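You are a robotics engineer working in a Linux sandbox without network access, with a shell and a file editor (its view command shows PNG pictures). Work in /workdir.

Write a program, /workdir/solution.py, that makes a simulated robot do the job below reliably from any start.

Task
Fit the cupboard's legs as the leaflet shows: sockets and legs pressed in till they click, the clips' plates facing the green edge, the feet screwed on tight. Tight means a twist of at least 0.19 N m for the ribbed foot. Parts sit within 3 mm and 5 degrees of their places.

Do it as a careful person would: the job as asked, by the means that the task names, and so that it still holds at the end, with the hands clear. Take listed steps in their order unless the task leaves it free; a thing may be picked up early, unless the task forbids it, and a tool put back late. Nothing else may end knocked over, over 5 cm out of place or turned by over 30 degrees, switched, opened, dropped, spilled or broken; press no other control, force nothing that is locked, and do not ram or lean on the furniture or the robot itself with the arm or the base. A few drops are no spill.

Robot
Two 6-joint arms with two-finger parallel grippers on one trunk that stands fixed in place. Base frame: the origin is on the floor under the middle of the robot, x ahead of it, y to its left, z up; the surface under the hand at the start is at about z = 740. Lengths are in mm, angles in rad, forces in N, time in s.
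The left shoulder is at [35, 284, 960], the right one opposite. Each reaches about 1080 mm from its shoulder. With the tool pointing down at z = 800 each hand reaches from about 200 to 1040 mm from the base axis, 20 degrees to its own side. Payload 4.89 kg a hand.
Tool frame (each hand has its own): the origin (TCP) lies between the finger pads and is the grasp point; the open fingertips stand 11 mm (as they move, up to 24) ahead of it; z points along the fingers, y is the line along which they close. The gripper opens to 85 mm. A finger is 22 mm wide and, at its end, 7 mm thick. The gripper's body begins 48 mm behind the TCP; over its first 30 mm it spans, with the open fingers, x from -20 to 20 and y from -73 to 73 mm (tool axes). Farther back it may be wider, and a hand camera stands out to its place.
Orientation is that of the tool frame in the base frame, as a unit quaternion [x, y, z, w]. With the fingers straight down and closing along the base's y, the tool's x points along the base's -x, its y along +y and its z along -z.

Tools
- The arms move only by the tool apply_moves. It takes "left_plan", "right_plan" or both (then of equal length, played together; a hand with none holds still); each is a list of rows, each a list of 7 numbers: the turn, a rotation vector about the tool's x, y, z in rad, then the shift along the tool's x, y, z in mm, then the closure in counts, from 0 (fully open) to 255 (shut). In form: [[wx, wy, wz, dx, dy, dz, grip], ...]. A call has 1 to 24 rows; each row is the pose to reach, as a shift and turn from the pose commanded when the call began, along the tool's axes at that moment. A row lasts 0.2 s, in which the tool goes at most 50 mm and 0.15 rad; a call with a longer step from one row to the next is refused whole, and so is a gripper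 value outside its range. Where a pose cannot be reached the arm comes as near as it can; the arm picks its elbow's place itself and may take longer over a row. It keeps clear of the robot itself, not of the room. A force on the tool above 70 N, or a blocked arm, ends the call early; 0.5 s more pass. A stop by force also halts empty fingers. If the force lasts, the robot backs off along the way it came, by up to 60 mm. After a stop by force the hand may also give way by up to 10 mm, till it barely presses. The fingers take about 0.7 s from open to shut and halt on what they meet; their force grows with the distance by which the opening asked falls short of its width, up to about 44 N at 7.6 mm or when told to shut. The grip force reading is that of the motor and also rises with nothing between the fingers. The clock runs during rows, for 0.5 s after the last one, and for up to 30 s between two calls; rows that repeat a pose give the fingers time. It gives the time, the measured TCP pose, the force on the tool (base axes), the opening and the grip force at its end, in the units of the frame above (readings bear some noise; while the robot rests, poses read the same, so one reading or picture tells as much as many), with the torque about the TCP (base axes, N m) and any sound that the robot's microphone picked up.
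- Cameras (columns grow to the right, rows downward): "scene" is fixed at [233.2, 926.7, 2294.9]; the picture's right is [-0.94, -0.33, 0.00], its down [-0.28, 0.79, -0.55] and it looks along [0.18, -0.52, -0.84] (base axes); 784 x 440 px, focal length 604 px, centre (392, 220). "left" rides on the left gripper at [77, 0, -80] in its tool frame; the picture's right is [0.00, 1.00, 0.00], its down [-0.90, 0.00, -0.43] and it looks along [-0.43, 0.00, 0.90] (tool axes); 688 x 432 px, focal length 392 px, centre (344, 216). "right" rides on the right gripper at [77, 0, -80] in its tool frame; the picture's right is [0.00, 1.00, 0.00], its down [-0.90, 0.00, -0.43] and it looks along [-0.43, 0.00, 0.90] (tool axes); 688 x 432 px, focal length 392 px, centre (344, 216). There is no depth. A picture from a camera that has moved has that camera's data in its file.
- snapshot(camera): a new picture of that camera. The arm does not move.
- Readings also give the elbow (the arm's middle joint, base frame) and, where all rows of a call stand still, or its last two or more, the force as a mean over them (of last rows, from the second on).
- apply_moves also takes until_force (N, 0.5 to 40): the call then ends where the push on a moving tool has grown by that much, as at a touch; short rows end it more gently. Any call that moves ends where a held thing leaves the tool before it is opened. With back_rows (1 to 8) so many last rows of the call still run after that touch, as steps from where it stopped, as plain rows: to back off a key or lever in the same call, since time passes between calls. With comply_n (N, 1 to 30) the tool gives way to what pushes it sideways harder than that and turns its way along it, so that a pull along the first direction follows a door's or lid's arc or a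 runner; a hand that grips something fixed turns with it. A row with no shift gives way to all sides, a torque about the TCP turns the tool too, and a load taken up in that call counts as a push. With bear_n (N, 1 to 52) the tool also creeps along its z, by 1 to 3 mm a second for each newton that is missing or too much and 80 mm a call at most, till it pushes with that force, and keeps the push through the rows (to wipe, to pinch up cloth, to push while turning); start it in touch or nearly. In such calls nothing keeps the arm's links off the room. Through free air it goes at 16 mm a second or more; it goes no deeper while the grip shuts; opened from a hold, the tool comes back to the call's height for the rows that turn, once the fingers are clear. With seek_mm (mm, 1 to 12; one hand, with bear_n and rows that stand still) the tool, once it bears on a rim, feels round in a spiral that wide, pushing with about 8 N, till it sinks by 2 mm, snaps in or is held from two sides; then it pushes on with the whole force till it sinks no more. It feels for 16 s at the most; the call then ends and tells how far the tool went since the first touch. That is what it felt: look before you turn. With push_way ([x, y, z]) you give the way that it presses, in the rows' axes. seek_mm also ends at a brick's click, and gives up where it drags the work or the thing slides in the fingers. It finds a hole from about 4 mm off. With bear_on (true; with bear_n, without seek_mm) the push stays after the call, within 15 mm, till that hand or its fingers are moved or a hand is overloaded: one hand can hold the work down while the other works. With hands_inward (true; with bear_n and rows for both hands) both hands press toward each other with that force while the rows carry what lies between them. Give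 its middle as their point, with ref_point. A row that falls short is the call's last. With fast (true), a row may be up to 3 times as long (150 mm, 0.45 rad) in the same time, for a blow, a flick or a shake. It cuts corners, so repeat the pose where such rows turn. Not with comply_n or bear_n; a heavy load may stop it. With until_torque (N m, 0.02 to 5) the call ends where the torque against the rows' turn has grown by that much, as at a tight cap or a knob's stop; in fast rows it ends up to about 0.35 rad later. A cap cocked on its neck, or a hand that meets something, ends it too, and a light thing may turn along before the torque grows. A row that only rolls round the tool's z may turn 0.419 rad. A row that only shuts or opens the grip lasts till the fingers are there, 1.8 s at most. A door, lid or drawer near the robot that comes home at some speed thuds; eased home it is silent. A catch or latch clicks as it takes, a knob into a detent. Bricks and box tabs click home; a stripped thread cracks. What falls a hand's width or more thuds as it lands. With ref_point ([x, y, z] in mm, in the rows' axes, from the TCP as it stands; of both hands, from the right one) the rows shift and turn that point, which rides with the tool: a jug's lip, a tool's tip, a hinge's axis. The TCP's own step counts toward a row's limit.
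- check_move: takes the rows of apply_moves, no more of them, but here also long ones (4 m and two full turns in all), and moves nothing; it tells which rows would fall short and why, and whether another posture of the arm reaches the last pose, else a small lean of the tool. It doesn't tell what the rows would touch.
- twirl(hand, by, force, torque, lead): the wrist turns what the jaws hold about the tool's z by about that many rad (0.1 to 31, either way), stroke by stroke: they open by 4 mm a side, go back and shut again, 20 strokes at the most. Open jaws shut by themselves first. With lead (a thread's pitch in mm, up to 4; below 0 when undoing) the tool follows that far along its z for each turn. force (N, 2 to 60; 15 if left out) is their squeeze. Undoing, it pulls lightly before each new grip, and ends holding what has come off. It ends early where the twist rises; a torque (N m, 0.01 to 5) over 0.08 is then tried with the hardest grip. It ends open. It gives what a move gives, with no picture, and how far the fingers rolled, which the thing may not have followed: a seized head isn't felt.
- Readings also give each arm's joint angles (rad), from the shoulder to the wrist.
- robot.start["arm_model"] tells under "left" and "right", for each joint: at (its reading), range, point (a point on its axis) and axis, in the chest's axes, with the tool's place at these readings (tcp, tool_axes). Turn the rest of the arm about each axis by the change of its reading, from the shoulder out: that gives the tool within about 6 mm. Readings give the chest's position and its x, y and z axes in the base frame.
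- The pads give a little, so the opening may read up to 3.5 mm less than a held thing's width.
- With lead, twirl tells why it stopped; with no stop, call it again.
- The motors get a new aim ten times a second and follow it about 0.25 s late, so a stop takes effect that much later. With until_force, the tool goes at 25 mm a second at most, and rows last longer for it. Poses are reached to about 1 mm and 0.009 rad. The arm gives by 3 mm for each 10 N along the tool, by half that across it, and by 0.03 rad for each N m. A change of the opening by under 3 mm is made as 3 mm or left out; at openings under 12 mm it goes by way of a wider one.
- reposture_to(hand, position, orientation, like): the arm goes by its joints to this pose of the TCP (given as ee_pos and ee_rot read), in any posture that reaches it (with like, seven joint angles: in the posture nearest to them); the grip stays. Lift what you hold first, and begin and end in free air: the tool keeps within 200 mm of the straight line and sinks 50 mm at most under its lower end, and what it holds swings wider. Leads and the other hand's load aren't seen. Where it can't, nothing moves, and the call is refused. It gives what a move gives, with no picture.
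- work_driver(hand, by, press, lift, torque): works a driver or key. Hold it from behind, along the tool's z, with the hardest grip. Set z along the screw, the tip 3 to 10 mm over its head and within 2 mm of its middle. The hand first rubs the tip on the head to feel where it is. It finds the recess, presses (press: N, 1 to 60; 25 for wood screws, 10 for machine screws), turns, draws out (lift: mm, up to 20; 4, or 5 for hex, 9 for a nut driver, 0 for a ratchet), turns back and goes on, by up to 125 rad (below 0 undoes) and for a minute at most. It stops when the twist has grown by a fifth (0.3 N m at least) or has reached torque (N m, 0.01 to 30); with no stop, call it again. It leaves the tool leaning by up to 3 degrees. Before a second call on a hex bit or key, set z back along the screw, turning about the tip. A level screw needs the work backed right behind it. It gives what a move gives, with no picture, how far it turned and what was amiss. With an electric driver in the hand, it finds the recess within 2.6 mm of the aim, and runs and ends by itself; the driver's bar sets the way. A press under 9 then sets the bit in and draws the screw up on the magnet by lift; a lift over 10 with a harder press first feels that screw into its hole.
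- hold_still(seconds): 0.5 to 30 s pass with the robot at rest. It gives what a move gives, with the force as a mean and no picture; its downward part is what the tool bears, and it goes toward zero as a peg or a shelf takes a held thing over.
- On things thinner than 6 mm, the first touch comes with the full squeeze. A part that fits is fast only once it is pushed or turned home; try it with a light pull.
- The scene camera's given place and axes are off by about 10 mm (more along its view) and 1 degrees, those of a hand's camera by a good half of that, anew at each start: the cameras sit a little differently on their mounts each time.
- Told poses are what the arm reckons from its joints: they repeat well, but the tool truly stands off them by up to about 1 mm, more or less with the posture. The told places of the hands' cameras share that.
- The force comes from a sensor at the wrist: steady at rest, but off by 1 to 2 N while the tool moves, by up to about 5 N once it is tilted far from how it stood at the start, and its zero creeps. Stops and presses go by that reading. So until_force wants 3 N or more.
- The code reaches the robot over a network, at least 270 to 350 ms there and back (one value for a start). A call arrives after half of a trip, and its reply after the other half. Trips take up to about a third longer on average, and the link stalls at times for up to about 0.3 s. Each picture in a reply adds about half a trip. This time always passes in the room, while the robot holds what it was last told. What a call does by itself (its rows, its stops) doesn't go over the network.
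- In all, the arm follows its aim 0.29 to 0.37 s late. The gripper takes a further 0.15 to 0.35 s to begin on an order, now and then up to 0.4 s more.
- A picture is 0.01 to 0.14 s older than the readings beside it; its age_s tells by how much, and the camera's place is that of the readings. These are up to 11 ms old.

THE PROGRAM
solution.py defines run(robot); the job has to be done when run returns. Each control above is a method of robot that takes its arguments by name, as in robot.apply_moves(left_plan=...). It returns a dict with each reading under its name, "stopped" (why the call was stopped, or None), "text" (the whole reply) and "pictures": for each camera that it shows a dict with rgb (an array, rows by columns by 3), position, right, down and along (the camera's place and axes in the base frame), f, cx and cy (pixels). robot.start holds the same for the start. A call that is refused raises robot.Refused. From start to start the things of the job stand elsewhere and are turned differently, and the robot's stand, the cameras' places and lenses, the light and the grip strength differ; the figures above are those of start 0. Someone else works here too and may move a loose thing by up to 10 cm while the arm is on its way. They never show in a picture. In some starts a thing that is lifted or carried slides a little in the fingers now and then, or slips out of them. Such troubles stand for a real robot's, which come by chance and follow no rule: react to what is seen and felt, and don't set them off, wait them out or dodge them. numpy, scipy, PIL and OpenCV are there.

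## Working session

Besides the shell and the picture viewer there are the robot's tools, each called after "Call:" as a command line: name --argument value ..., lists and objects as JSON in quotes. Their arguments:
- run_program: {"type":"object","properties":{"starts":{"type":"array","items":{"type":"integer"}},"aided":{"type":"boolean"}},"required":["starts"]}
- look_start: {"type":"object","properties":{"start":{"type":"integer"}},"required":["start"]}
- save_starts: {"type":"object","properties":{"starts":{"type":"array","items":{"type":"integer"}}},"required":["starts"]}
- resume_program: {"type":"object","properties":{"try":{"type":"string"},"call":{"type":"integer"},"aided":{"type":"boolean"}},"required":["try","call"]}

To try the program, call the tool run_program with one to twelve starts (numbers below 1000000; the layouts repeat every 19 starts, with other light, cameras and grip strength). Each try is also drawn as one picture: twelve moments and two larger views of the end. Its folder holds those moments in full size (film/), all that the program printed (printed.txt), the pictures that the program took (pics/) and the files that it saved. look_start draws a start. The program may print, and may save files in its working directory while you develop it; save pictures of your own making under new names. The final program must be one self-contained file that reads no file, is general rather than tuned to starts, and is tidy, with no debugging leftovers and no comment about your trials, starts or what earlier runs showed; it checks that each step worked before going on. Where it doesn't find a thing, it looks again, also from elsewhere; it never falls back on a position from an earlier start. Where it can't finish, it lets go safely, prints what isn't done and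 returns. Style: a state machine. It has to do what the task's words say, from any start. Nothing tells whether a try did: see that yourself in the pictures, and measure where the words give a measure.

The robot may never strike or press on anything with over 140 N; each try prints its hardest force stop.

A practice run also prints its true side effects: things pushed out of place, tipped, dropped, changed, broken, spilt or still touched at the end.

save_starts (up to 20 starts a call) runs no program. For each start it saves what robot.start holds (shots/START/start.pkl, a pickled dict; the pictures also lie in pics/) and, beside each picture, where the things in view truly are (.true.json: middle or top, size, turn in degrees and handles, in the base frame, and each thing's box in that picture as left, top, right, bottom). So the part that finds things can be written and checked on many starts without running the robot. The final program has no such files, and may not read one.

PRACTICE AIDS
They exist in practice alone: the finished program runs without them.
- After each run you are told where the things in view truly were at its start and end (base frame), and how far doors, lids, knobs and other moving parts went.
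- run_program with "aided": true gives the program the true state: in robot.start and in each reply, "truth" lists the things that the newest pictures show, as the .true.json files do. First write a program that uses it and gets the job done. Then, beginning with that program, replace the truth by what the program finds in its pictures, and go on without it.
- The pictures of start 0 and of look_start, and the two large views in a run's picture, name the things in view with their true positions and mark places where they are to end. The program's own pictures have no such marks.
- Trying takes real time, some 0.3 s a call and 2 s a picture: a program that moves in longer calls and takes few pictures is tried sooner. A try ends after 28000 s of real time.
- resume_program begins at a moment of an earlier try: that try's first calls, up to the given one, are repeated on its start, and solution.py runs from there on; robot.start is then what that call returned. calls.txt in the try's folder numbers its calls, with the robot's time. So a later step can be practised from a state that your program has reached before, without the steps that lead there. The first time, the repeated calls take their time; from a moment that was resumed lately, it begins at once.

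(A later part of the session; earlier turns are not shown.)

View /workdir/tmp/a.png

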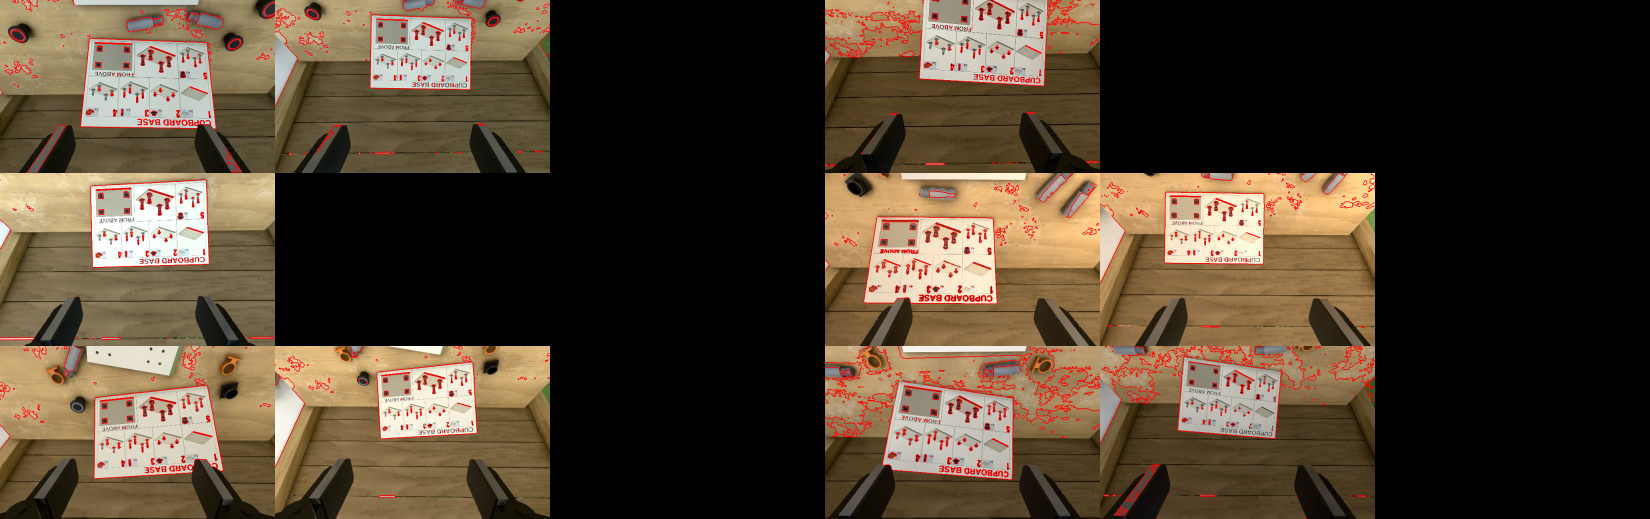

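```bash
cd /workdir; wc -l src/*; cat src/10_geometry.py src/20_vision.py
```

```text
  287 src/10_geometry.py
  474 src/20_vision.py
  252 src/30_arm.py
  161 src/40_bench.py
  221 src/50_plan.py
  492 src/60_machine.py
 1887 total
"""Fit a cupboard's legs in the leaflet's order: sockets, legs, plinth clips, feet.

The hand cameras are calibrated on the holes in the cupboard's base. Parts are found by colour
and measured by fitting their edges. A state machine then fetches, fits and checks them one by
one. Lengths are in mm, angles in rad, forces in N.
"""
import copy
import itertools
import re
from dataclasses import dataclass
from enum import Enum, auto

import cv2
import numpy as np
from scipy.optimize import least_squares
from scipy.spatial.transform import Rotation

EX, EY, EZ = np.eye(3)
SIGNS = list(itertools.product((-1, 1), repeat=2))


# ------------------------------------------------------------------------------------ geometry

def rot(vector):
    return Rotation.from_rotvec(vector).as_matrix()


def rotvec(matrix):
    return Rotation.from_matrix(matrix).as_rotvec()


def unit(v):
    return v / np.maximum(np.linalg.norm(v, axis=-1, keepdims=True), 1e-9)


def heading(v):
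    return np.arctan2(v[1], v[0])


def wrap(angle, period=2 * np.pi):
    return (angle + period / 2) % period - period / 2


def tilt(turn):
    """How far a turn takes z from the vertical."""
    return np.arccos(np.clip(turn[2, 2], -1, 1))


def apart(a, b):
    """Distance of two points as seen from above."""
    return float(np.hypot(a[0] - b[0], a[1] - b[1]))


class Pose:
    """A rigid placement; calling it carries points from its own frame to the outer one."""

    def __init__(self, R=np.eye(3), p=(0, 0, 0)):
        self.R, self.p = np.asarray(R, float), np.array(p, float)

    def __matmul__(self, other):
        return Pose(self.R @ other.R, self(other.p))

    def __call__(self, points):
        return np.asarray(points, float) @ self.R.T + self.p

    def inv(self):
        return Pose(self.R.T, -self.R.T @ self.p)

    def moved(self, shift=(0, 0, 0), turn=(0, 0, 0)):
        return Pose(rot(turn) @ self.R, self.p + shift)

    def raised(self, height):
        return Pose(self.R, self.p + EZ * height)

    @property
    def axis(self):
        return self.R[:, 2]

    @property
    def yaw(self):
        return heading(self.R[:, 0])


def flat(x, y, z, yaw=0.0):
    return Pose(rot(EZ * yaw), (x, y, z))


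def spins(count):
    """Evenly spaced turns about z."""
    return [Pose(rot(EZ * 2 * np.pi * k / count)) for k in range(count)]


def tool_axes(yaw, pitch=0.0):
    """Fingers down with a level closing line; a positive pitch lowers the camera's side."""
    return rot(EZ * yaw) @ rot(-EY * pitch) @ np.diag([-1.0, 1.0, -1.0])


class Shape:
    """A union of tubes along z (x, y, radius, bore, z0, z1) and boxes (low, high corner).

    Rings (x, y, radius, z) are circles that show on its surface.
    """

    def __init__(self, tubes=(), boxes=(), rings=()):
        self.tubes, self.rings = list(tubes), list(rings)
        self.boxes = [np.sort(np.array(box, float), axis=0) for box in boxes]
        around = np.linspace(0, 2 * np.pi, 20, endpoint=False)
        self.hulls = [np.array([(x + r * np.cos(a), y + r * np.sin(a), z) for a in around for z in (z0, z1)])
                      for x, y, r, _, z0, z1 in self.tubes]
        self.hulls += [np.array(list(itertools.product(*box.T))) for box in self.boxes]
        self.points = np.vstack(self.hulls)
        self.skin = self.edges(EX * 1e3, spacing=8)[0]
        self.middle = (self.points.min(0) + self.points.max(0)) / 2
        self.size = np.linalg.norm(self.points - self.middle, axis=1).max()

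    def plus(self, other, at):
        x, y, z = at
        return Shape(self.tubes + [(a + x, b + y, r, bore, z0 + z, z1 + z) for a, b, r, bore, z0, z1 in other.tubes],
                     self.boxes + [box + at for box in other.boxes],
                     self.rings + [(a + x, b + y, r, c + z) for a, b, r, c in other.rings])

    def distance(self, points):
        """Signed distance of points from the outside of the shape."""
        beyond = [np.stack([np.hypot(points[..., 0] - x, points[..., 1] - y) - r,
                            np.maximum(z0 - points[..., 2], points[..., 2] - z1)], -1)
                  for x, y, r, _, z0, z1 in self.tubes]
        beyond += [np.maximum(low - points, points - high) for low, high in self.boxes]
        return np.min([np.linalg.norm(np.maximum(d, 0), axis=-1) + np.minimum(d.max(-1), 0) for d in beyond], axis=0)

    def hides(self, points, eye, grown=-0.25):
        """Which points the shape, grown by so much, hides from the eye."""
        ray = eye - points
        ray[np.abs(ray) < 1e-9] = 1e-9
        hidden = np.zeros(len(points), bool)

        def within(x, y, r):
            off = points[:, :2] - (x, y)
            a, b = (ray[:, :2] ** 2).sum(1), (off * ray[:, :2]).sum(1)
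            root = np.sqrt(np.maximum(b * b - a * ((off * off).sum(1) - r * r), 0))
            return (-b - root) / a, (-b + root) / a

        for x, y, r, bore, z0, z1 in self.tubes:
            enter, leave = within(x, y, r + grown)
            ends = (np.array([[z0 - grown], [z1 + grown]]) - points[:, 2]) / ray[:, 2]
            enter, leave = np.maximum(enter, ends.min(0)).clip(0), np.minimum(leave, ends.max(0)).clip(None, 1)
            hit = enter < leave
            if bore:
                first, last = within(x, y, bore - grown)
                hit &= (enter < first) | (leave > last)
            hidden |= hit
        for low, high in self.boxes:
            a, b = (low - grown - points) / ray, (high + grown - points) / ray
            hidden |= np.minimum(a, b).max(1).clip(0) < np.maximum(a, b).min(1).clip(None, 1)
        return hidden

    def edges(self, eye, spacing=2.5):
        """Points on the edges and outlines as seen from the eye, with their tangents."""
        points, tangents = [], []

        def circle(x, y, r, z):
            a = np.linspace(0, 2 * np.pi, max(20, int(2 * np.pi * r / spacing)), endpoint=False)
            points.append(np.c_[x + r * np.cos(a), y + r * np.sin(a), np.full(len(a), z)])
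            tangents.append(np.c_[-np.sin(a), np.cos(a), 0 * a])

        def line(start, way):
            n = int(np.linalg.norm(way) / spacing)
            points.append(start + np.arange(1, n)[:, None] / max(n, 1) * way)
            tangents.append(np.tile(unit(way), (max(n - 1, 0), 1)))

        for x, y, r, bore, z0, z1 in self.tubes:
            for radius, z in itertools.product((r, bore) if bore else (r,), (z0, z1)):
                circle(x, y, radius, z)
            spread = np.arccos(min(1, r / max(apart(eye, (x, y)), 1e-6)))
            for a in heading(eye[:2] - (x, y)) + np.array([-spread, spread]):
                line(np.array([x + r * np.cos(a), y + r * np.sin(a), z0]), EZ * (z1 - z0))
        for ring in self.rings:
            circle(*ring)
        for box, k, i, j in itertools.product(self.boxes, range(3), (0, 1), (0, 1)):
            start = box[np.roll((0, i, j), k), range(3)]
            line(start, np.eye(3)[k] * (box[1, k] - box[0, k]))
        return np.vstack(points), np.vstack(tangents)


# -------------------------------------------------------------------------- the things at hand

TABLE_Z = 740.0
BOARD_THICKNESS = 18.0

# The board's frame lies on its upper face amid the holes, with the green edge toward -y.
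CORNERS = [np.array([130.0 * sx, 80.0 * sy, 0]) for sy in (1, -1) for sx in (-1, 1)]
PEGS = [np.array([19.0 * sx, 19.0 * sy, 0]) for sx, sy in SIGNS]
HOLES = np.array([corner + peg for corner in CORNERS for peg in PEGS])
BOARD = Shape(boxes=[((-182, -140, -18), (182, 130, 0)), ((-182, -151.6, -18), (182, -140, 0))],
              rings=[(x, y, 4.55, 0) for x, y, _ in HOLES])

# The leaflet's frame lies in the middle of its lower edge, with y up its leaning face.
LEAFLET = Shape(boxes=[((-210, 0, -3), (210, 325, 0))])
LEAFLET_LEAN = rot(EX * 0.955)

# Each part's frame is as it is fitted: z up its axis from the face that it sits on.
SOCKET = Shape(tubes=[(0, 0, 21.3, 17.4, 4.2, 27.7)] + [(x, y, 3.9, 0, -10.5, 0.6) for x, y, _ in PEGS],
               boxes=[((-27.8, -27.8, 0.6), (27.8, 27.8, 4.2))])
LEG = Shape(tubes=[(0, 0, 16.9, 0, 0, 80.2), (0, 0, 15.2, 0, 80.2, 107.5), (0, 0, 13, 0, 107.5, 110)])
CLIP = Shape(tubes=[(0, 0, 20.9, 17.5, 0.4, 20)],
             boxes=[((-23.7, -33.9, 0.4), (23.7, -30, 20)), ((-8, -30, 0.4), (8, -19, 20))])
FOOT = Shape(tubes=[(0, 0, 20.1, 0, 0.6, 36.1), (0, 0, 27.9, 0, 36.1, 45)], rings=[(0, 0, 15.9, 46.2), (0, 0, 22, 46.2)])
SHAPES = {"socket": SOCKET, "leg": LEG, "clip": CLIP, "foot": FOOT}

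# The other poses in which a part looks the same.
TWINS = {"socket": spins(4), "leg": spins(2), "foot": spins(2), "clip": [Pose(), Pose(rot(EY * np.pi), 20.4 * EZ)]}


def tipped(degrees):
    return rot(EY * np.radians(degrees))


# The ways in which a part can lie on a level surface, its usual one first.
RESTS = {"socket": [tipped(0), tipped(105.5), tipped(180)],
         "leg": [tipped(90), tipped(0)],
         "clip": [tipped(0), tipped(90) @ rot(-EZ * 0.091), rot(EX * np.pi / 2)],
         "foot": [tipped(0), tipped(77.6), tipped(180)]}

MOUNT = Pose(np.array([[0, -0.9026, -0.4304], [1, 0, 0], [0, -0.4304, 0.9026]]) / np.hypot(0.9026, 0.4304) ** (0, 1, 1),
             (76.7, 0, -80.1))


def fingertip(gap):
    """How far the fingertips stand ahead of the tool's origin at this opening."""
    return np.sqrt(57.15 ** 2 - (gap / 2 - 5.1) ** 2) - 32.2


def finger_shape(gap):
    """The fingers and their links in the tool's frame, as far as the hand's camera sees them."""
    y, tip = gap / 2, fingertip(gap)
    return Shape(boxes=[((-x, side * y0, z0), (x, side * y1, z1)) for side in (-1, 1) for x, y0, y1, z0, z1 in (
        (11, y, y + 7, tip - 39, tip), (8, y + 7, y + 14, tip - 39, tip - 12),
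        (18, y, y + 12, tip - 56, tip - 42), (14, y + 6, y + 22, tip - 60, tip - 41))])


def hand_balls(gap):
    """Balls (x, y, z, radius) that fill the hand with its camera, in the tool's frame."""
    y, tip = gap / 2, fingertip(gap)
    finger = [(x, y + 3.5, tip - 4, 4) for x in (-7, 7)] + [(x, y + 6, tip - z, 7) for x in (-5, 5) for z in (15, 27)]
    finger += [(x, y + 12, tip - 44, 13) for x in (-6, 6)] + [(0, y / 2 + 34, -48, 19), (0, 54, -75, 20), (0, 14, -71, 22)]
    finger += [(x, 8, -52, 7) for x in (-17, 17)]
    balls = [(x, side * y, z, r) for x, y, z, r in finger for side in (-1, 1)]
    balls += [(0, 0, z, r) for z, r in ((-120, 41), (-150, 42), (-185, 42), (-220, 45), (-255, 48))]
    return np.array(balls + [(81, 0, -96, 22), (55, 0, -113, 12), (-41, 0, -99, 24)], float)


@dataclass(eq=False)
class Part:
    kind: str
    pose: Pose
    score: float = 0.0          # how well the picture bore it out
    detail: float = 0.0         # that picture's pixels per mm

    def __post_init__(self):
        if self.kind == "clip" and self.pose.axis[2] < 0:
            self.pose = self.pose @ TWINS["clip"][1]

    @property
    def shape(self):
        return SHAPES[self.kind]

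    @property
    def middle(self):
        return self.pose(self.shape.middle)

    @property
    def fallen(self):
        return abs(tilt(self.pose.R) - tilt(RESTS[self.kind][0])) > 0.12

    @property
    def next_rest(self):
        """How it is best put down: in its usual way, or on its side if that is too far to turn it in one go."""
        usual, sideways = RESTS[self.kind][:2]
        return sideways if tilt(self.pose.R) - tilt(usual) > 2.1 else usual

    @property
    def merit(self):
        return self.score + 0.2 * self.detail

    def overlaps(self, other):
        """Whether the two take up the same room, so that only one of them can be real."""
        return (apart(self.middle, other.middle) < 33
                or self.shape.distance((self.pose.inv() @ other.pose)(other.shape.skin)).min() < -8)

# -------------------------------------------------------------------------------------- vision

def disc(radius):
    return cv2.getStructuringElement(cv2.MORPH_ELLIPSE, (2 * int(radius) + 1,) * 2)


def paint(canvas, outlines, value=1):
    """Fill the convex hull of each set of picture points."""
    for uv in outlines:
        hull = cv2.convexHull(np.round(uv * 16).astype(np.int32))
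        cv2.fillConvexPoly(canvas, hull, value, shift=4)
    return canvas


def told_camera(picture):
    """The camera's pose as the robot tells it."""
    return Pose(rot(rotvec(np.stack([picture["right"], picture["down"], picture["along"]], axis=1))), picture["position"])


class View:
    """A picture from a hand's camera, with the tool's pose, the camera's mount on it and the fingers' opening."""

    def __init__(self, picture, tool, mount, gap):
        self.tool, self.mount = tool, mount
        self.fingers = finger_shape(gap)
        self.rgb = np.asarray(picture["rgb"])[..., :3]
        self.smooth = cv2.GaussianBlur(self.rgb.astype(np.float32), (0, 0), 0.8)
        self.focal, self.centre = picture["f"], np.array([picture["cx"], picture["cy"]]) - 0.5
        self.extent = np.array(self.rgb.shape[1::-1])

    @property
    def camera(self):
        return self.tool @ self.mount

    def project(self, points):
        q = self.camera.inv()(points)
        return q[..., :2] / np.maximum(q[..., 2:], 5) * self.focal + self.centre

    def on_level(self, uv, z):
        """Where the rays through picture points meet the level z."""
        uv, camera = np.atleast_2d(uv), self.camera
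        rays = np.c_[(uv - self.centre) / self.focal, np.ones(len(uv))] @ camera.R.T
        return camera.p + rays * (z - camera.p[2]) / np.minimum(rays[:, 2:], -0.05)

    def pixels_per_mm(self, point):
        return self.focal / max(self.camera.inv()(point)[2], 5)

    def contains(self, uv, margin=0):
        return ((uv >= margin) & (uv <= self.extent - 1 - margin)).all(-1)

    def outlines(self, shape, pose):
        """Picture points around each convex piece of a shape, cut off just in front of the camera."""
        for hull in shape.hulls:
            points = pose(hull)
            depth = self.camera.inv()(points)[:, 2] - 20
            ahead = depth > 0
            if ahead.any():
                share = (depth[ahead, None] / (depth[ahead, None] - depth[~ahead]))[..., None]
                cuts = points[ahead, None] * (1 - share) + points[~ahead] * share
                yield self.project(np.vstack([points[ahead], cuts.reshape(-1, 3)]))

    def mask(self, shape, pose, grown=0):
        canvas = paint(np.zeros(self.rgb.shape[:2], np.uint8), self.outlines(shape, pose))
        return cv2.dilate(canvas, disc(grown)) > 0

    def sample(self, image, uv):
        uv = uv.astype(np.float32)
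        return cv2.remap(image, uv[..., 0], uv[..., 1], cv2.INTER_CUBIC, borderMode=cv2.BORDER_REPLICATE)

    def colours(self, board=None, leaflet=None):
        """Masks of the colours that matter, judged against the colour of the wooden table."""
        image = self.smooth + 8
< truncated lines 369-493 >
...""The (x, y, yaw) at which weighted points of a sheet best meet each view's evidence, and its merit."""
    def merit(places):
        total = np.zeros(len(places))
        for first in range(0, len(places), 4000):
            x, y, yaw = places[first:first + 4000].T[..., None]
            world = np.stack([x + points[:, 0] * np.cos(yaw) - points[:, 1] * np.sin(yaw),
                              y + points[:, 0] * np.sin(yaw) + points[:, 1] * np.cos(yaw), points[:, 2] + 0 * x], -1)
            for view, image in zip(views, evidence):
                uv = view.project(world).astype(np.float32)
                total[first:first + 4000] += cv2.remap(image, uv[..., 0], uv[..., 1], cv2.INTER_NEAREST) @ weights
        return total / np.abs(weights).sum() / len(views)

    places = candidates
    for step in (8, 4, 2, 0):
        merits = merit(places)
        best = places[merits.argmax()]
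        places = best + np.array(list(itertools.product(range(-3, 4), repeat=3))) * (step, step, step / 300)
    return best, merits.max()


def signed(mask, unseen):
    return cv2.GaussianBlur(np.where(unseen, 0, np.where(mask, 1, -1)).astype(np.float32), (0, 0), 4)


def border(x0, x1, y0, y1, z=0.0):
    """Points around a rectangle."""
    along = np.linspace(0, 1, 6, endpoint=False)[:, None]
    corners = np.array([(x0, y0, z), (x1, y0, z), (x1, y1, z), (x0, y1, z)])
    return np.vstack([a + along * (b - a) for a, b in zip(corners, np.roll(corners, -1, 0))])


def grid(*axes):
    return np.stack(np.meshgrid(*axes, indexing="ij"), -1).reshape(-1, len(axes))


def find_board(views, z):
    """The board's rough pose from its white face and its green edge, or None."""
    masks = [view.colours() for view in views]
    inside = np.vstack([border(-170, 170, -123, 123, z), border(-80, 80, -60, 60, z)[::2]])
    outside = border(-196, 196, -149, 149, z)
    weights = np.r_[np.ones(len(inside)), -np.ones(len(outside))]
    candidates = grid(np.arange(420, 900, 15), np.arange(-330, 331, 15), np.radians(np.arange(0, 180, 6)))
    evidence = [signed(mask["paper"], mask["unseen"]) for mask in masks]
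    (x, y, yaw), merit = place_sheet(views, evidence, np.vstack([inside, outside]), weights, candidates)
    poses = [flat(x, y, z, yaw + turn) @ Pose(p=5 * EY) for turn in (0, np.pi)]
    margin = Shape(boxes=[((-170, -165, 0), (170, -125, 0))])
    green = [sum((mask["green"] & view.mask(margin, pose)).sum() for view, mask in zip(views, masks)) for pose in poses]
    return poses[np.argmax(green)] if merit > 0.3 and max(green) > 3 * min(green) + 200 else None


def find_leaflet(views, board):
    """The pose of the leaflet that leans behind the work, or None."""
    evidence = []
    for view in views:
        masks = view.colours(board)
        paper = masks["paper"] & ~view.mask(BOARD, board, 8)
        evidence.append(signed(cv2.morphologyEx(paper.astype(np.uint8), cv2.MORPH_CLOSE, disc(12)) > 0, masks["unseen"]))
    inside = np.vstack([border(-196, 196, 14, 311), border(-150, 150, 50, 200)])
    outside = border(-226, 226, -16, 345)
    weights = np.r_[np.ones(len(inside)), np.full(len(outside), -1.5)]
    table = board.p[2] - BOARD_THICKNESS
    points = Pose(LEAFLET_LEAN, EZ * table)(np.vstack([inside, outside]))
    candidates = grid(np.arange(board.p[0] + 120, 1200, 20), np.arange(-500, 501, 20), np.radians(np.arange(-138, -41, 6)))
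    (x, y, yaw), merit = place_sheet(views, evidence, points, weights, candidates)
    return flat(x, y, table, yaw) @ Pose(LEAFLET_LEAN) if merit > 0.15 else None


def pair_holes(view, spots, holes, slack, gate):
    """Which holes show as which spots. The pattern may be shifted, turned and scaled as far as slack (0 to 1) allows."""
    if not len(spots):
        return np.zeros(0, int), spots
    middle = holes.mean(0)
    seen, pattern = ((points - middle) @ (1, 1j, 0) for points in (view.on_level(spots, holes[0, 2]), holes))
    best, most = None, -1
    for turn, scale in grid(*[np.linspace(-0.1, 0.1, 11) * slack if slack else [0]] * 2):
        errors = seen - pattern[:, None] * np.exp(scale + 1j * turn)
        gaps = np.abs(errors - np.r_[0, errors[np.abs(errors) < 40 * slack]][:, None, None])
        merits = (gate - gaps.min(2)).clip(0).sum(1)
        if merits.max() > most:
            best, most = gaps[merits.argmax()], merits.max()
    index = np.flatnonzero(best.min(1) < gate)
    return index, spots[best.argmin(1)[index]]


def calibrate_camera(views, board):
    """The camera's pose on the hand and the board's pose from the holes in several views, or None."""
    spots, told = [view.holes() for view in views], views[0].mount

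    def apply(state):
        for view in views:
            view.mount = told @ Pose(rot(state[3:6]), state[:3])
        return board.moved(state[6:9], EZ * state[9])

    def errors(state):
        holes = apply(state)(HOLES)
        return np.concatenate([(view.project(holes[index]) - seen).ravel() for view, (index, seen) in zip(views, pairs)])

    state = np.zeros(10)
    likely = np.array([30, 30, 30, 0.05, 0.05, 0.05, 100, 100, 1, 1])
    for slack, gate in ((1, 8), (0.3, 5), (0, 2), (0, 1.2)):
        holes = apply(state)(HOLES)
        pairs = [pair_holes(view, seen, holes, slack, gate) for view, seen in zip(views, spots)]
        if sum(len(index) >= 7 for index, _ in pairs) < 4:
            return None
        state = least_squares(lambda s: np.r_[errors(s), s / likely], state, loss="soft_l1", f_scale=0.5, x_scale=likely).x
    if np.sqrt(np.mean(errors(state) ** 2)) > 0.7:
        return None
    return views[0].mount, apply(state)


def surface_under(points, board):
    """The height of the board or the table under points."""
    return board.p[2] - BOARD_THICKNESS * (BOARD.distance(board.inv()(points) * (1, 1, 0)) > 0.01)


def resting(kind, turn, middle, surface):
    """The pose of a part that is turned so and touches the level surface, with its middle above a given point."""
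    shape = SHAPES[kind]
    return Pose(turn, (*(middle - turn @ shape.middle)[:2], surface + 0.4 - (shape.points @ turn[2]).min()))


def level_turns(kind, rest):
    """The turns in which a part that rests so looks different."""
    span = 360 if abs(rest[2, 2]) < 0.99 or kind == "clip" else 90 if kind == "socket" else 1
    return [rot(EZ * yaw) @ rest for yaw in np.radians(np.arange(0, span, 10))]


def all_turns(kind):
    """Turns that show a part from every side."""
    own = np.radians(np.arange(0, {"socket": 90, "clip": 360}.get(kind, 1), 15))
    return [yaw.R @ tipped(degrees) @ rot(EZ * spin) for degrees in range(0, 91 if kind in ("clip", "leg") else 181, 15)
            for yaw in spins(max(1, round(24 * np.sin(np.radians(degrees))))) for spin in own]


def fit_part(view, kind, guess, leeway, frame=np.eye(3), search=3.0, blockers=()):
    """Fit a part's edges. The turns of a leg's thread look alike, so several starts along it are tried."""
    shape = SHAPES[kind]
    starts = [(0, search)] + [(slide, 0) for slide in (range(-10, 11) if kind == "leg" else [0])]
    fits = [fit_edges(view, shape, guess @ Pose(p=EZ * slide), leeway, frame, wide, blockers) for slide, wide in starts]
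    best = max(fits, key=lambda fit: fit.score)
    return fit_edges(view, shape, best.pose, leeway, frame, 0, blockers)


def fit_held(view, kind, held):
    """Fit a part in the fingers. It may have slid; it has swung only if the picture says so clearly."""
    guess = view.tool @ held
    across = unit(np.cross(view.tool.R[:, 1], guess.axis))
    frame = np.stack([across, np.cross(guess.axis, across), guess.axis], 1)
    slid = fit_part(view, kind, guess, (1, 1, 2, 0.008, 0.002, 0.02), frame, search=5)
    swung = fit_part(view, kind, guess, (3, 1, 3, 0.008, 0.04, 0.02), frame, search=5)
    return swung if swung.score > slid.score + 0.1 else slid


class Finder:
    """Finds the loose parts in one view: blobs of their colours, then outlines, then edges."""

    def __init__(self, view, bench, may_lean=None):
        """may_lean names a kind of part that may also lie at an odd angle."""
        self.view, self.bench, self.may_lean = view, bench, may_lean
        self.board, self.known = bench.board, bench.built()
        self.masks = view.colours(bench.board, bench.leaflet)
        self.unseen = self.masks["unseen"].copy()
        for shape, pose in self.known:
            self.unseen |= view.mask(shape, pose, 3)

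    def parts(self):
        found = []
        for colour, kinds in (("orange", ["clip"]), ("grey", ["socket", "foot", "leg"])):
            for part in self.explain((self.masks[colour] & ~self.unseen).astype(np.uint8), kinds):
                if all(apart(part.middle, other.middle) > 25 for other in found):
                    found.append(part)
        return found

    def is_gone(self, part):
        """Whether the picture shows the part's place, and little of its colour there."""
        seen = self.view.mask(part.shape, part.pose) & ~self.unseen
        sight = self.view.visible_edges(part.shape, part.pose, self.known)[3]
        colour = self.masks["orange" if part.kind == "clip" else "grey"]
        return sight > 0.6 and seen.any() and colour[seen].mean() < 0.35

    def explain(self, blobs, kinds):
        """Take the thickest blob that is left, again and again, and see which part it is."""
        view, table = self.view, self.bench.table
        filled = np.zeros_like(blobs)
        closed = cv2.morphologyEx(blobs, cv2.MORPH_CLOSE, disc(2))
        for contour in cv2.findContours(closed, cv2.RETR_LIST, cv2.CHAIN_APPROX_SIMPLE)[0]:
            if cv2.contourArea(contour) < (70 * view.pixels_per_mm(view.on_level(contour[0], table)[0])) ** 2:
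                cv2.drawContours(filled, [contour], 0, 1, -1)
        filled |= blobs
        thickness = cv2.distanceTransform(np.pad(filled, 1), cv2.DIST_L2, 3)[1:-1, 1:-1]
        for _ in range(80):
            _, radius, _, seed = cv2.minMaxLoc(thickness)
            if radius < 5:
                return
            place = view.on_level(seed, table + 25)[0]
            part = None
            if 9 < radius / view.pixels_per_mm(place) < 42 and self.bench.may_lie_at(place):
                part = self.identify(filled, kinds, place)
            cv2.circle(thickness, seed, int(1.6 * radius), 0, -1)
            if part:
                thickness[view.mask(part.shape, part.pose, 4)] = 0
                yield part

    def identify(self, filled, kinds, place):
        """The part near a place that best explains the blob there, or None."""
        view = self.view
        surface = surface_under(place, self.board)
        scale = 0.6 / view.pixels_per_mm(place)
        window = np.c_[np.eye(2) * scale, 70 - scale * view.project(place)]
        evidence = np.where(self.unseen, 0, np.where(filled, 1, -1)).astype(np.float32)
        evidence = cv2.warpAffine(cv2.blur(evidence, (max(1, round(1 / scale)),) * 2), window, (141, 141))

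        def guesses(kind, turns, count):
            parts = [self.match(evidence, window, kind, resting(kind, turn, place, surface)) for turn in turns]
            return sorted(parts, key=lambda part: -part.score)[:count]

        def level(rests):
            return [guess for kind in kinds for rest in RESTS[kind][rests]
                    for guess in guesses(kind, level_turns(kind, rest), 1 if kind == "leg" else 5)]

        def improve(best, candidates, least, leaning=False):
            """Less likely ways of lying must fit clearly better."""
            least = max(least, best[0].score + 0.1)
            for guess in candidates:
                if guess.score > max(0.45, least - 1):
                    part, sight = self.measure(guess, leaning)
                    if part.score > least:
                        best, least = (part, sight), part.score
            return best

        candidates = level(slice(1))
        best = improve((Part(kinds[0], Pose()), 0), candidates, 1.15)
        if best[0].score < 1.62:
            fallen = level(slice(1, None))
            best = improve(best, fallen, 1.35)
            if self.may_lean in kinds and best[0].score < 1.55 and max(guess.score for guess in candidates + fallen) > 0.55:
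                best = improve(best, guesses(self.may_lean, all_turns(self.may_lean), 12), 1.35, leaning=True)
        return best[0] if best[1] > 0.8 else None

    def match(self, evidence, window, kind, pose):
        """Slide a part's outline over the evidence; gives it where it matches best."""
        view = self.view
        outlines = [uv @ window[:, :2] + window[:, 2] - 22 for uv in view.outlines(SHAPES[kind], pose)]
        inside = paint(np.zeros((97, 97), np.uint8), outlines)
        rim = cv2.dilate(inside, disc(4)) - inside
        template = (0.6 * inside / max(inside.sum(), 1) - 0.4 * rim / max(rim.sum(), 1)).astype(np.float32)
        _, merit, _, at = cv2.minMaxLoc(cv2.matchTemplate(evidence, template, cv2.TM_CCORR))
        middle = pose(SHAPES[kind].middle)
        shifted = view.on_level(view.project(middle) + (np.array(at) - 22) / window[0, 0], middle[2])[0]
        return Part(kind, pose.moved(shifted - middle), merit)

    def measure(self, guess, leaning):
        """Fit a guess to the edges; gives the part, with no score if the picture belies it, and its share in sight."""
        kind, shape, pose = guess.kind, guess.shape, guess.pose
        if kind == "leg":
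            pose = max(pose, pose @ Pose(rot(EX * np.pi), 2 * shape.middle), key=self.roughness)
        if leaning:
            pose = self.grounded(shape, fit_edges(self.view, shape, pose, (10, 10, 10, 0.15, 0.15, 0.15), blockers=self.known).pose)
        leeway = (10, 10, 2, 0.1, 0.1, 0.1) if leaning else (10, 10, 0.3, 0.001, 0.001, 0.2)
        fit = fit_part(self.view, kind, pose, leeway, blockers=self.known)
        shade = np.median(self.masks["shade"][self.view.mask(shape, fit.pose)]) if fit.score else 0
        belied = fit.score < 0.4 or kind == "leg" and shade < 0.35 or kind in ("socket", "foot") and shade > 0.8
        return Part(kind, fit.pose, 0 if belied else guess.score + fit.score, self.view.pixels_per_mm(guess.middle)), fit.sight

    def grounded(self, shape, pose):
        """Slide a pose along the line of sight till it touches the table or the board."""
        points, middle = pose(shape.points), pose(shape.middle)
        drop = (points[:, 2] - surface_under(points, self.board)).min()
        return pose.moved(self.view.on_level(self.view.project(middle), middle[2] - drop)[0] - middle)

    def roughness(self, leg):
        """How rough a leg looks where its thread should be."""
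        toward = heading(leg.inv()(self.view.camera.p))
        z, angle = np.meshgrid(np.arange(76, 102, 0.5), toward + np.linspace(-0.7, 0.7, 7))
        uv = self.view.project(leg(np.stack([16 * np.cos(angle), 16 * np.sin(angle), z], -1)))
        shade = np.log(self.view.sample(self.view.smooth, uv).mean(2).clip(5))
        return np.median(np.abs(np.diff(shade, axis=1)).mean(1))
```

```bash
cd /workdir; cat src/30_arm.py src/40_bench.py
```

```text
# ---------------------------------------------------------------------------------------- arms

OPEN = 85.0
ROW_SHIFT, CARRY_SHIFT, ROW_TURN = 40.0, 22.0, 0.14
ROLL_LIMIT = 2.96
CLEARANCE = 18.0    # kept from everything on the way
FAR = 40.0          # distances over this don't matter


class Setback(Exception):
    """A step did not go as it should."""


def line(start, goal, spin=0.0, shift=ROW_SHIFT):
    """Poses along a straight move, without its start; spin is how far it turns about the vertical."""
    rest = rotvec(rot(-EZ * spin) @ goal.R @ start.R.T)
    turn = np.hypot(np.linalg.norm(rest[:2]), spin + rest[2])
    count = int(max(np.linalg.norm(goal.p - start.p) / shift, turn / ROW_TURN)) + 1
    return [Pose(rot(EZ * spin * s) @ rot(rest * s) @ start.R, start.p + s * (goal.p - start.p))
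            for s in np.arange(1, count + 1) / count]


class Arm:
    """One arm: its reach, its moves and its camera."""

    def __init__(self, robot, side):
        self.robot, self.side = robot, side
        self.sign = 1 if side == "left" else -1
        model = robot.start["arm_model"][side]
        chest = Pose(np.array(robot.start["chest axes"]).T, robot.start["chest position"])
        point, axis = chest(model["point"]), np.array(model["axis"]) @ chest.R.T
        tcp, along = chest(model["tcp"]), chest.R @ model["tool_axes"][2]
        self.base = np.array([*point[0, :2], point[1, 2]])
        self.flange = (tcp - point[5]) @ along
        wrist = tcp - self.flange * along
        self.offset = (wrist - self.base) @ axis[1]
        self.knuckle = np.linalg.norm(wrist - point[5])
        self.upper, self.fore = (np.linalg.norm(np.cross(point[b] - point[a], axis[1])) for a, b in ((1, 3), (3, 4)))
        self.opening = OPEN
        self.reading = robot.start
        self.aim = self.pose
        told = self.pose.inv() @ told_camera(robot.start["pictures"][side])
        self.mount = self.told_mount = MOUNT @ Pose(p=EZ * MOUNT.inv()(told.p)[2])
        self.level = None           # the height of the board's face as this arm reckons it
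        self.clicked = False
        self.rest_pose = Pose(tool_axes(self.sign * 0.4), (450, self.sign * 570, 1080))
        self.hub = Pose(tool_axes(-self.sign * 0.3), (560, self.sign * 150, 1020))

    @property
    def pose(self):
        return Pose(Rotation.from_quat(self.reading[self.side + "_ee_rot"]).as_matrix(), self.reading[self.side + "_ee_pos"])

    @property
    def gap(self):
        return self.reading[self.side + "_finger_gap"]

    @property
    def force(self):
        return np.array(self.reading[self.side + "_ft_force"])

    @property
    def twist(self):
        return self.reading[self.side + "_ft_torque"][2]

    def posture(self, poses):
        """For tool poses: the reach to spare, the wrist's roll and balls that fill the wrist and forearm."""
        R, p = np.array([pose.R for pose in poses]), np.array([pose.p for pose in poses])
        wrist = p - self.flange * R[:, :, 2]
        d = wrist - self.base
        azimuth = heading(d.T) - np.arcsin(self.offset / np.hypot(d[:, 0], d[:, 1]).clip(abs(self.offset)))
        out = np.c_[np.cos(azimuth), np.sin(azimuth), 0 * azimuth]
        across = np.cross(EZ, out)
        link = unit(np.cross(R[:, :, 2], across))
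        joint = wrist - self.knuckle * link - self.offset * across
        span = np.linalg.norm(joint - self.base, axis=1)
        spare = np.minimum(self.upper + self.fore - span, ((joint - self.base) * out).sum(1) - 200)
        roll = np.arctan2((np.cross(link, R[:, :, 0]) * R[:, :, 2]).sum(1), -(link * R[:, :, 0]).sum(1))
        chord = unit(joint - self.base)
        bend = np.arccos(((span ** 2 + self.fore ** 2 - self.upper ** 2) / (2 * span * self.fore)).clip(-1, 1))[:, None]
        forearm = np.sin(bend) * np.cross(chord, across) - np.cos(bend) * chord
        centres = [wrist - k * link for k in (55, 105)] + [joint + k * self.offset * across for k in (-0.15, 0.25, 0.6)]
        centres += [joint + k * forearm for k in (60, 120, 180, 240)]
        return spare, roll, np.concatenate([np.stack(centres, 1), np.full((len(p), len(centres), 1), 48)], 2)

    def reaches(self, poses):
        """Whether the arm can follow these poses one after the other."""
        spare, roll, _ = self.posture(poses)
        return spare.min() > 10 and np.abs(roll).max() < ROLL_LIMIT and (np.abs(np.diff(roll)) < 2).all()

    def call(self, control, **arguments):
        try:
            self.reading = getattr(self.robot, control)(**arguments)
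        except self.robot.Refused as refusal:
            raise Setback(f"the robot refused a move ({refusal})") from refusal
        self.clicked |= bool(re.search(r"heard:.*(snap|click)", self.reading["text"]))
        return self.reading

    def play(self, poses, opening=None, **options):
        """Send the poses as one call's rows; gives why the call was stopped, if it was."""
        self.opening = self.opening if opening is None else opening
        grip = float(np.clip(round(255 * (1 - self.opening / OPEN)), 0, 255))
        steps = [self.aim.inv() @ pose for pose in poses]
        rows = [[*rotvec(step.R).tolist(), *step.p.tolist(), grip] for step in steps]
        stopped = self.call("apply_moves", **{self.side + "_plan": rows}, **options)["stopped"]
        self.aim = self.pose if stopped else poses[-1]
        return stopped

    def follow(self, poses, opening=None):
        """Go through free air along the poses."""
        for first in range(0, len(poses), 24):
            stopped = self.play(poses[first:first + 24], opening)
            miss = self.aim.inv() @ self.pose
            if stopped or np.linalg.norm(miss.p) > 4 or np.linalg.norm(rotvec(miss.R)) > 0.025:
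                self.aim = self.pose
                raise Setback(f"the {self.side} arm did not get where it was sent ({stopped or 'it fell short'})")

    def shift(self, goal):
        self.follow(line(self.aim, goal))

    def draw_back(self, goal):
        """Leave a contact, which has bent the arm off its aim and whose end may stop the move."""
        for _ in range(2):
            stopped = self.play(line(self.aim, goal, shift=20))
            self.aim = self.pose
            if not stopped:
                return
        raise Setback(f"the {self.side} arm can't draw back ({stopped})")

    def lift(self, height):
        self.draw_back(self.aim.raised(height))

    def feel(self, goal, force):
        """Go slowly toward the goal till something is touched; gives whether it was."""
        step = max(3, np.linalg.norm(goal.p - self.aim.p) / 23)
        return bool(self.play(line(self.aim, goal, shift=step), until_force=force))

    def seek(self, force):
        """Feel in a small spiral for the opening that a held part has just missed, and push it in."""
        self.play([self.aim] * 2, bear_n=force, seek_mm=4, push_way=(self.aim.R.T @ -EZ).tolist())
        self.aim = self.pose

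    def set_fingers(self, opening):
        if opening != self.opening or abs(self.gap - opening) > 3:
            self.play([self.aim], opening)

    def twirl(self, by, lead):
        """Turn what stands between the fingers, lightly; gives whether the twist rose."""
        reading = self.call("twirl", hand=self.side, by=by, lead=lead, force=15, torque=0.07)
        self.aim, self.opening = self.pose, self.gap
        return bool(reading["stopped"])

    def roll_to(self, goal):
        """Turn about the vertical, the way round that the wrist allows."""
        now, then = self.posture([self.aim, goal])[1]
        self.follow(line(self.aim, goal, then - now))

    def look(self):
        """Take a picture; its camera pose also tells best where the tool stands."""
        picture = self.robot.snapshot(camera=self.side)["pictures"][self.side]
        view = View(picture, told_camera(picture) @ self.told_mount.inv(), self.mount, self.gap)
        miss = self.aim.inv() @ view.tool
        self.aim = self.aim @ Pose(rot(0.5 * rotvec(miss.R)), 0.5 * miss.p)
        return view

    def viewpoint(self, target, distance, yaw, pitch):
        """The tool pose that has the target in the middle of the picture."""
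        axes = tool_axes(yaw, pitch)
        return Pose(axes, target - axes @ self.mount(EZ * distance))


def placed(balls, poses):
    """Balls given in the tool's frame, at each of the tool's poses."""
    R, p = np.array([pose.R for pose in poses]), np.array([pose.p for pose in poses])
    centres = balls[:, :3] @ R.transpose(0, 2, 1) + p[:, None]
    return np.concatenate([centres, np.broadcast_to(balls[:, 3:], (*centres.shape[:2], 1))], 2)


def distance_to(shape, pose, balls):
    """For each row of balls, its least distance from a shape, as far as it is under FAR."""
    near = np.linalg.norm(balls[..., :3] - pose(shape.middle), axis=-1) - balls[..., 3] < shape.size + FAR
    distance = np.full(near.shape, FAR)
    if near.any():
        distance[near] = shape.distance(pose.inv()(balls[near, :3])) - balls[near, 3]
    return distance.min(-1)


class Space:
    """What stands in the arms' way, and routes around it."""

    def __init__(self, things, floor):
        self.things, self.floor = things, floor

    def gaps(self, arm, poses, opening, load=None):
        """For each pose, how far the arm and its load are from the table, the other arm's side and each thing."""
        own = hand_balls(opening)
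        if load is not None:
            own = np.vstack([own, np.c_[load, np.zeros(len(load))]])
        balls = np.concatenate([placed(own, poses), arm.posture(poses)[2]], 1)
        sides = [balls[..., 2] - self.floor, arm.sign * balls[..., 1] + 400]
        return np.array([(side - balls[..., 3]).min(1) for side in sides]
                        + [distance_to(shape, pose, balls) for shape, pose in self.things]).T.clip(None, FAR)

    def cost(self, arm, poses, openings, least=1.2):
        """How awkward each pose is for the arm; infinite where it can't be taken."""
        spare, roll, _ = arm.posture(poses)
        able = np.flatnonzero((spare > 14) & (np.abs(roll) < ROLL_LIMIT - 0.06))
        cost = np.full(len(poses), np.inf)
        if len(able):
            gaps = np.min([self.gaps(arm, [poses[k] for k in able], opening) for opening in openings], axis=0)
            crowding = ((1 - gaps / 20).clip(0) ** 2).sum(1)
            strain = (1 - spare[able] / 70).clip(0) ** 2 + 0.3 * (roll[able] / np.pi) ** 4
            cost[able] = np.where(gaps.min(1) > least, 2 * crowding + strain, np.inf)
        return cost

    def route(self, arm, goal, load=None):
        """Poses that take the tool up, across and down to the goal clear of everything, or None."""
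        ends = (arm.aim, goal)
        margins = np.minimum(self.gaps(arm, ends, arm.gap, load) - 1, CLEARANCE)
        turn = wrap(heading(goal.R[:, 1]) - heading(arm.aim.R[:, 1]))

        def clear(margin, *move):
            return (self.gaps(arm, line(*move, shift=15), arm.gap, load) >= margin).all()

        def tops(end, margin, height):
            """Poses at that height above one end, also drawn in toward the shoulder, that have a free way to it."""
            homeward = unit((arm.base - end.p) * (1, 1, 0))
            poses = [Pose(end.R, (*(end.p + back * homeward)[:2], height)) for back in range(0, 321, 80)]
            return [pose for pose in poses if arm.reaches(line(end, pose)) and clear(margin, end, pose)]

        for lift in (0, 25, 50, 80, 120, 170, 230):
            height = max(end.p[2] for end in ends) + lift
            for first, second in itertools.product(*(tops(end, margin, height) for end, margin in zip(ends, margins))):
                for spin in (turn, turn - np.copysign(2 * np.pi, turn)):
                    across = [first] + line(first, second, spin, ROW_SHIFT if load is None else CARRY_SHIFT)
                    if arm.reaches(across) and clear(CLEARANCE, first, second, spin):
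                        low = across if load is None else self.lowered(arm, across, load)
                        if clear(margins[0], arm.aim, low[0]) and clear(margins[1], goal, low[-1]):
                            across = low
                        return line(arm.aim, across[0]) + across[1:] + line(across[-1], goal)
        return None

    def lowered(self, arm, poses, load):
        """A level way for a load, brought down to just over what stands or may stand on the table."""
        space = Space(self.things, self.floor + 34)
        drops, sinking = np.zeros(len(poses)), np.ones(len(poses), bool)
        for drop in range(10, 200, 10):
            lower = [pose.raised(-drop) for pose in poses]
            sinking &= (space.gaps(arm, lower, arm.gap, load).min(1) > CLEARANCE + 4) & (arm.posture(lower)[0] > 10)
            drops[sinking] = drop
        steps = np.arange(len(poses))
        return [pose.raised(-(drops + 1.3 * CARRY_SHIFT * np.abs(steps - k)).min()) for k, pose in enumerate(poses)]

# ----------------------------------------------------------------------------------- the bench

@dataclass
class Grip:
    """A stretch of a part that the fingers can hold."""
    width: float
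    pinch: tuple        # the point between the fingertips
    turns: int = 24     # at how many turns about the part's axis, counted from its y


@dataclass
class Recipe:
    """How one kind of part is held and fitted. Heights are along its axis."""
    corners: tuple      # the corners that take one
    grips: tuple        # the usual grip, then those for a fallen part
    seat: float         # its height above the board when it is home
    entry: float        # how far above home it first meets its counterpart
    loose: float        # how far above home it stands when it is merely set in
    hover: float        # how far above home it is held for aiming
    turns: int          # at how many turns about its axis it may be set in
    push: float         # the force with which it is set in

    @property
    def caught(self):
        """From how far above home on it has missed its counterpart."""
        return self.loose + min(9, (self.entry - self.loose) / 2)


# In the leaflet's order.
RECIPES = {"socket": Recipe((0, 1, 2, 3), (Grip(42.8, (0, 0, 17)), Grip(55.6, (0, 0, 2.4), 4)),
                            seat=0, entry=11, loose=6, hover=50, turns=4, push=28),
           "leg": Recipe((0, 1, 2, 3), (Grip(34, (0, 0, 58)),),
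                         seat=5, entry=23, loose=4, hover=45, turns=24, push=14),
           "clip": Recipe((2, 3), (Grip(42, (0, 0, 14)), Grip(54.8, (0, -6.5, 10.2), 2)),
                          seat=28, entry=87.5, loose=0, hover=112, turns=1, push=9),
           "foot": Recipe((0, 1, 2, 3), (Grip(55.5, (0, 0, 40)), Grip(40.2, (0, 0, 14))),
                          seat=85.7, entry=30, loose=9, hover=70, turns=12, push=6)}


@dataclass(eq=False)
class Slot:
    """The place of one part on the board."""
    kind: str
    corner: np.ndarray
    filled: bool = False        # a part stands in it
    fast: bool = False          # that part has clicked or is screwed tight
    done: bool = False          # it was seen to sit right
    efforts: int = 0

    @property
    def home(self):
        return Pose(p=self.corner + EZ * RECIPES[self.kind].seat)

    def empty(self):
        self.filled, self.fast, self.done, self.efforts = False, False, False, 0


LEG_SHOULDER = 57.0     # how far above its home a clip can hang on the leg
BOARD_LEEWAY = (2, 2, 0.2, 0.0005, 0.0005, 0.004)


class Bench:
    """What is known of the board, of the parts on and around it, and of the leaflet."""

    def __init__(self):
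        self.board = self.leaflet = None
        self.loose = []
        self.footprint = None       # outline of the part of the table that is known to bear things
        self.failed_grasps = []     # tool poses
        self.slots = [Slot(kind, CORNERS[k]) for kind, recipe in RECIPES.items() for k in recipe.corners]

    @property
    def table(self):
        return self.board.p[2] - BOARD_THICKNESS

    def due(self):
        """The slots that are left of the leaflet's present step."""
        left = [slot for slot in self.slots if not slot.done]
        return [slot for slot in left if slot.kind == left[0].kind]

    def wanted(self):
        """The loose parts for that step, the one longest out of sight first."""
        return [part for part in self.loose if part.kind == self.due()[0].kind]

    def standing(self, slot):
        """The shape and the pose of the part in a slot."""
        return SHAPES[slot.kind], (self.board @ slot.home).raised(0 if slot.fast or slot.done else RECIPES[slot.kind].loose)

    def built(self, without=None):
        """The parts that stand in their slots."""
        return [self.standing(slot) for slot in self.slots if slot.filled and slot is not without]

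    def space(self, without=None):
        things = [(LEAFLET, self.leaflet)] if self.leaflet else []
        if self.board is None:
            return Space(things, TABLE_Z + 60)
        things += [(BOARD, self.board)] + self.built(without) + [(part.shape, part.pose) for part in self.loose if part is not without]
        return Space(things, self.table)

    def mark_footprint(self):
        """A table's top is convex, so it reaches at least around all that lies on it."""
        points = [*self.board(BOARD.points), *(part.middle for part in self.loose if part.score > 1.45 and not part.fallen)]
        self.footprint = cv2.convexHull(np.float32(points)[:, :2].copy())

    def inland(self, place):
        """How far a place lies inside the footprint."""
        return cv2.pointPolygonTest(self.footprint, (float(place[0]), float(place[1])), True)

    def may_lie_at(self, place):
        """Whether a place is on the table and not under the leaflet."""
        if self.leaflet:
            x, y, _ = flat(*self.leaflet.p, self.leaflet.yaw).inv()(place)
            if abs(x) < 215 and y > 5:
                return False
        return 280 < place[0] < 1150 and abs(place[1]) < 750

    def observe(self, view, may_lean=None):
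        """Bring the list of loose parts up to date with a picture; gives those that it shows."""
        finder = Finder(view, self, may_lean)
        seen = []
        for part in finder.parts():
            same = [old for old in self.loose if old.overlaps(part)]
            if all(part.merit > old.merit - 0.1 or finder.is_gone(old) for old in same):
                self.loose = [old for old in self.loose if old not in same] + [part]
            seen.append(part)
        self.loose = [part for part in self.loose if part in seen or not finder.is_gone(part)]
        return seen

    def track_board(self, view, corner, blockers=()):
        """Fit the board afresh around one of its corners; gives whether it was found there."""
        shape, blockers = BOARD, [*blockers, *((part.shape, part.pose) for part in self.loose)]
        for slot in self.slots:
            if slot.filled and slot.done and slot.kind in ("socket", "leg"):
                shape = shape.plus(SHAPES[slot.kind], slot.home.p)
            elif slot.filled:
                blockers.append(self.standing(slot))
        for search, slack in ((2, 1), (12, 6)):
            fit = fit_edges(view, shape, self.board, np.multiply(BOARD_LEEWAY, (slack, slack, 1, 1, 1, slack)),
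                            search=search, blockers=blockers, around=(self.board(corner), 170))
            if fit.score > 0.55:
                x, y, _ = fit.pose(corner) - rot(EZ * fit.pose.yaw) @ corner
                self.board = flat(x, y, self.board.p[2], fit.pose.yaw)
                return True
        return False

    def measure_slot(self, view, slot):
        """The pose of a slot's part relative to its home, or None if the picture doesn't show it there."""
        home, blockers = self.board @ slot.home, self.built(without=slot)
        leeway = (0.7, 0.7, 4, 0.01, 0.01, 0.1 if slot.kind == "clip" else 0.01)
        near = [Pose(p=EZ * height) for height in np.arange(0, RECIPES[slot.kind].caught, 2)]
        far = []
        if slot.kind == "clip":
            near = [flat(0, 0, 0, turn) for turn in np.linspace(-0.4, 0.4, 9)]
            far = [turn.raised(height) for turn in spins(48) for height in (0, LEG_SHOULDER)]
        for starts, least in ((near, 0.65), (near + far, 0.4)):
            best = max((fit_edges(view, SHAPES[slot.kind], home @ start, leeway, blockers=blockers) for start in starts),
                       key=lambda fit: fit.score)
            if best.score > least:
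                return home.inv() @ best.pose
        return None
```

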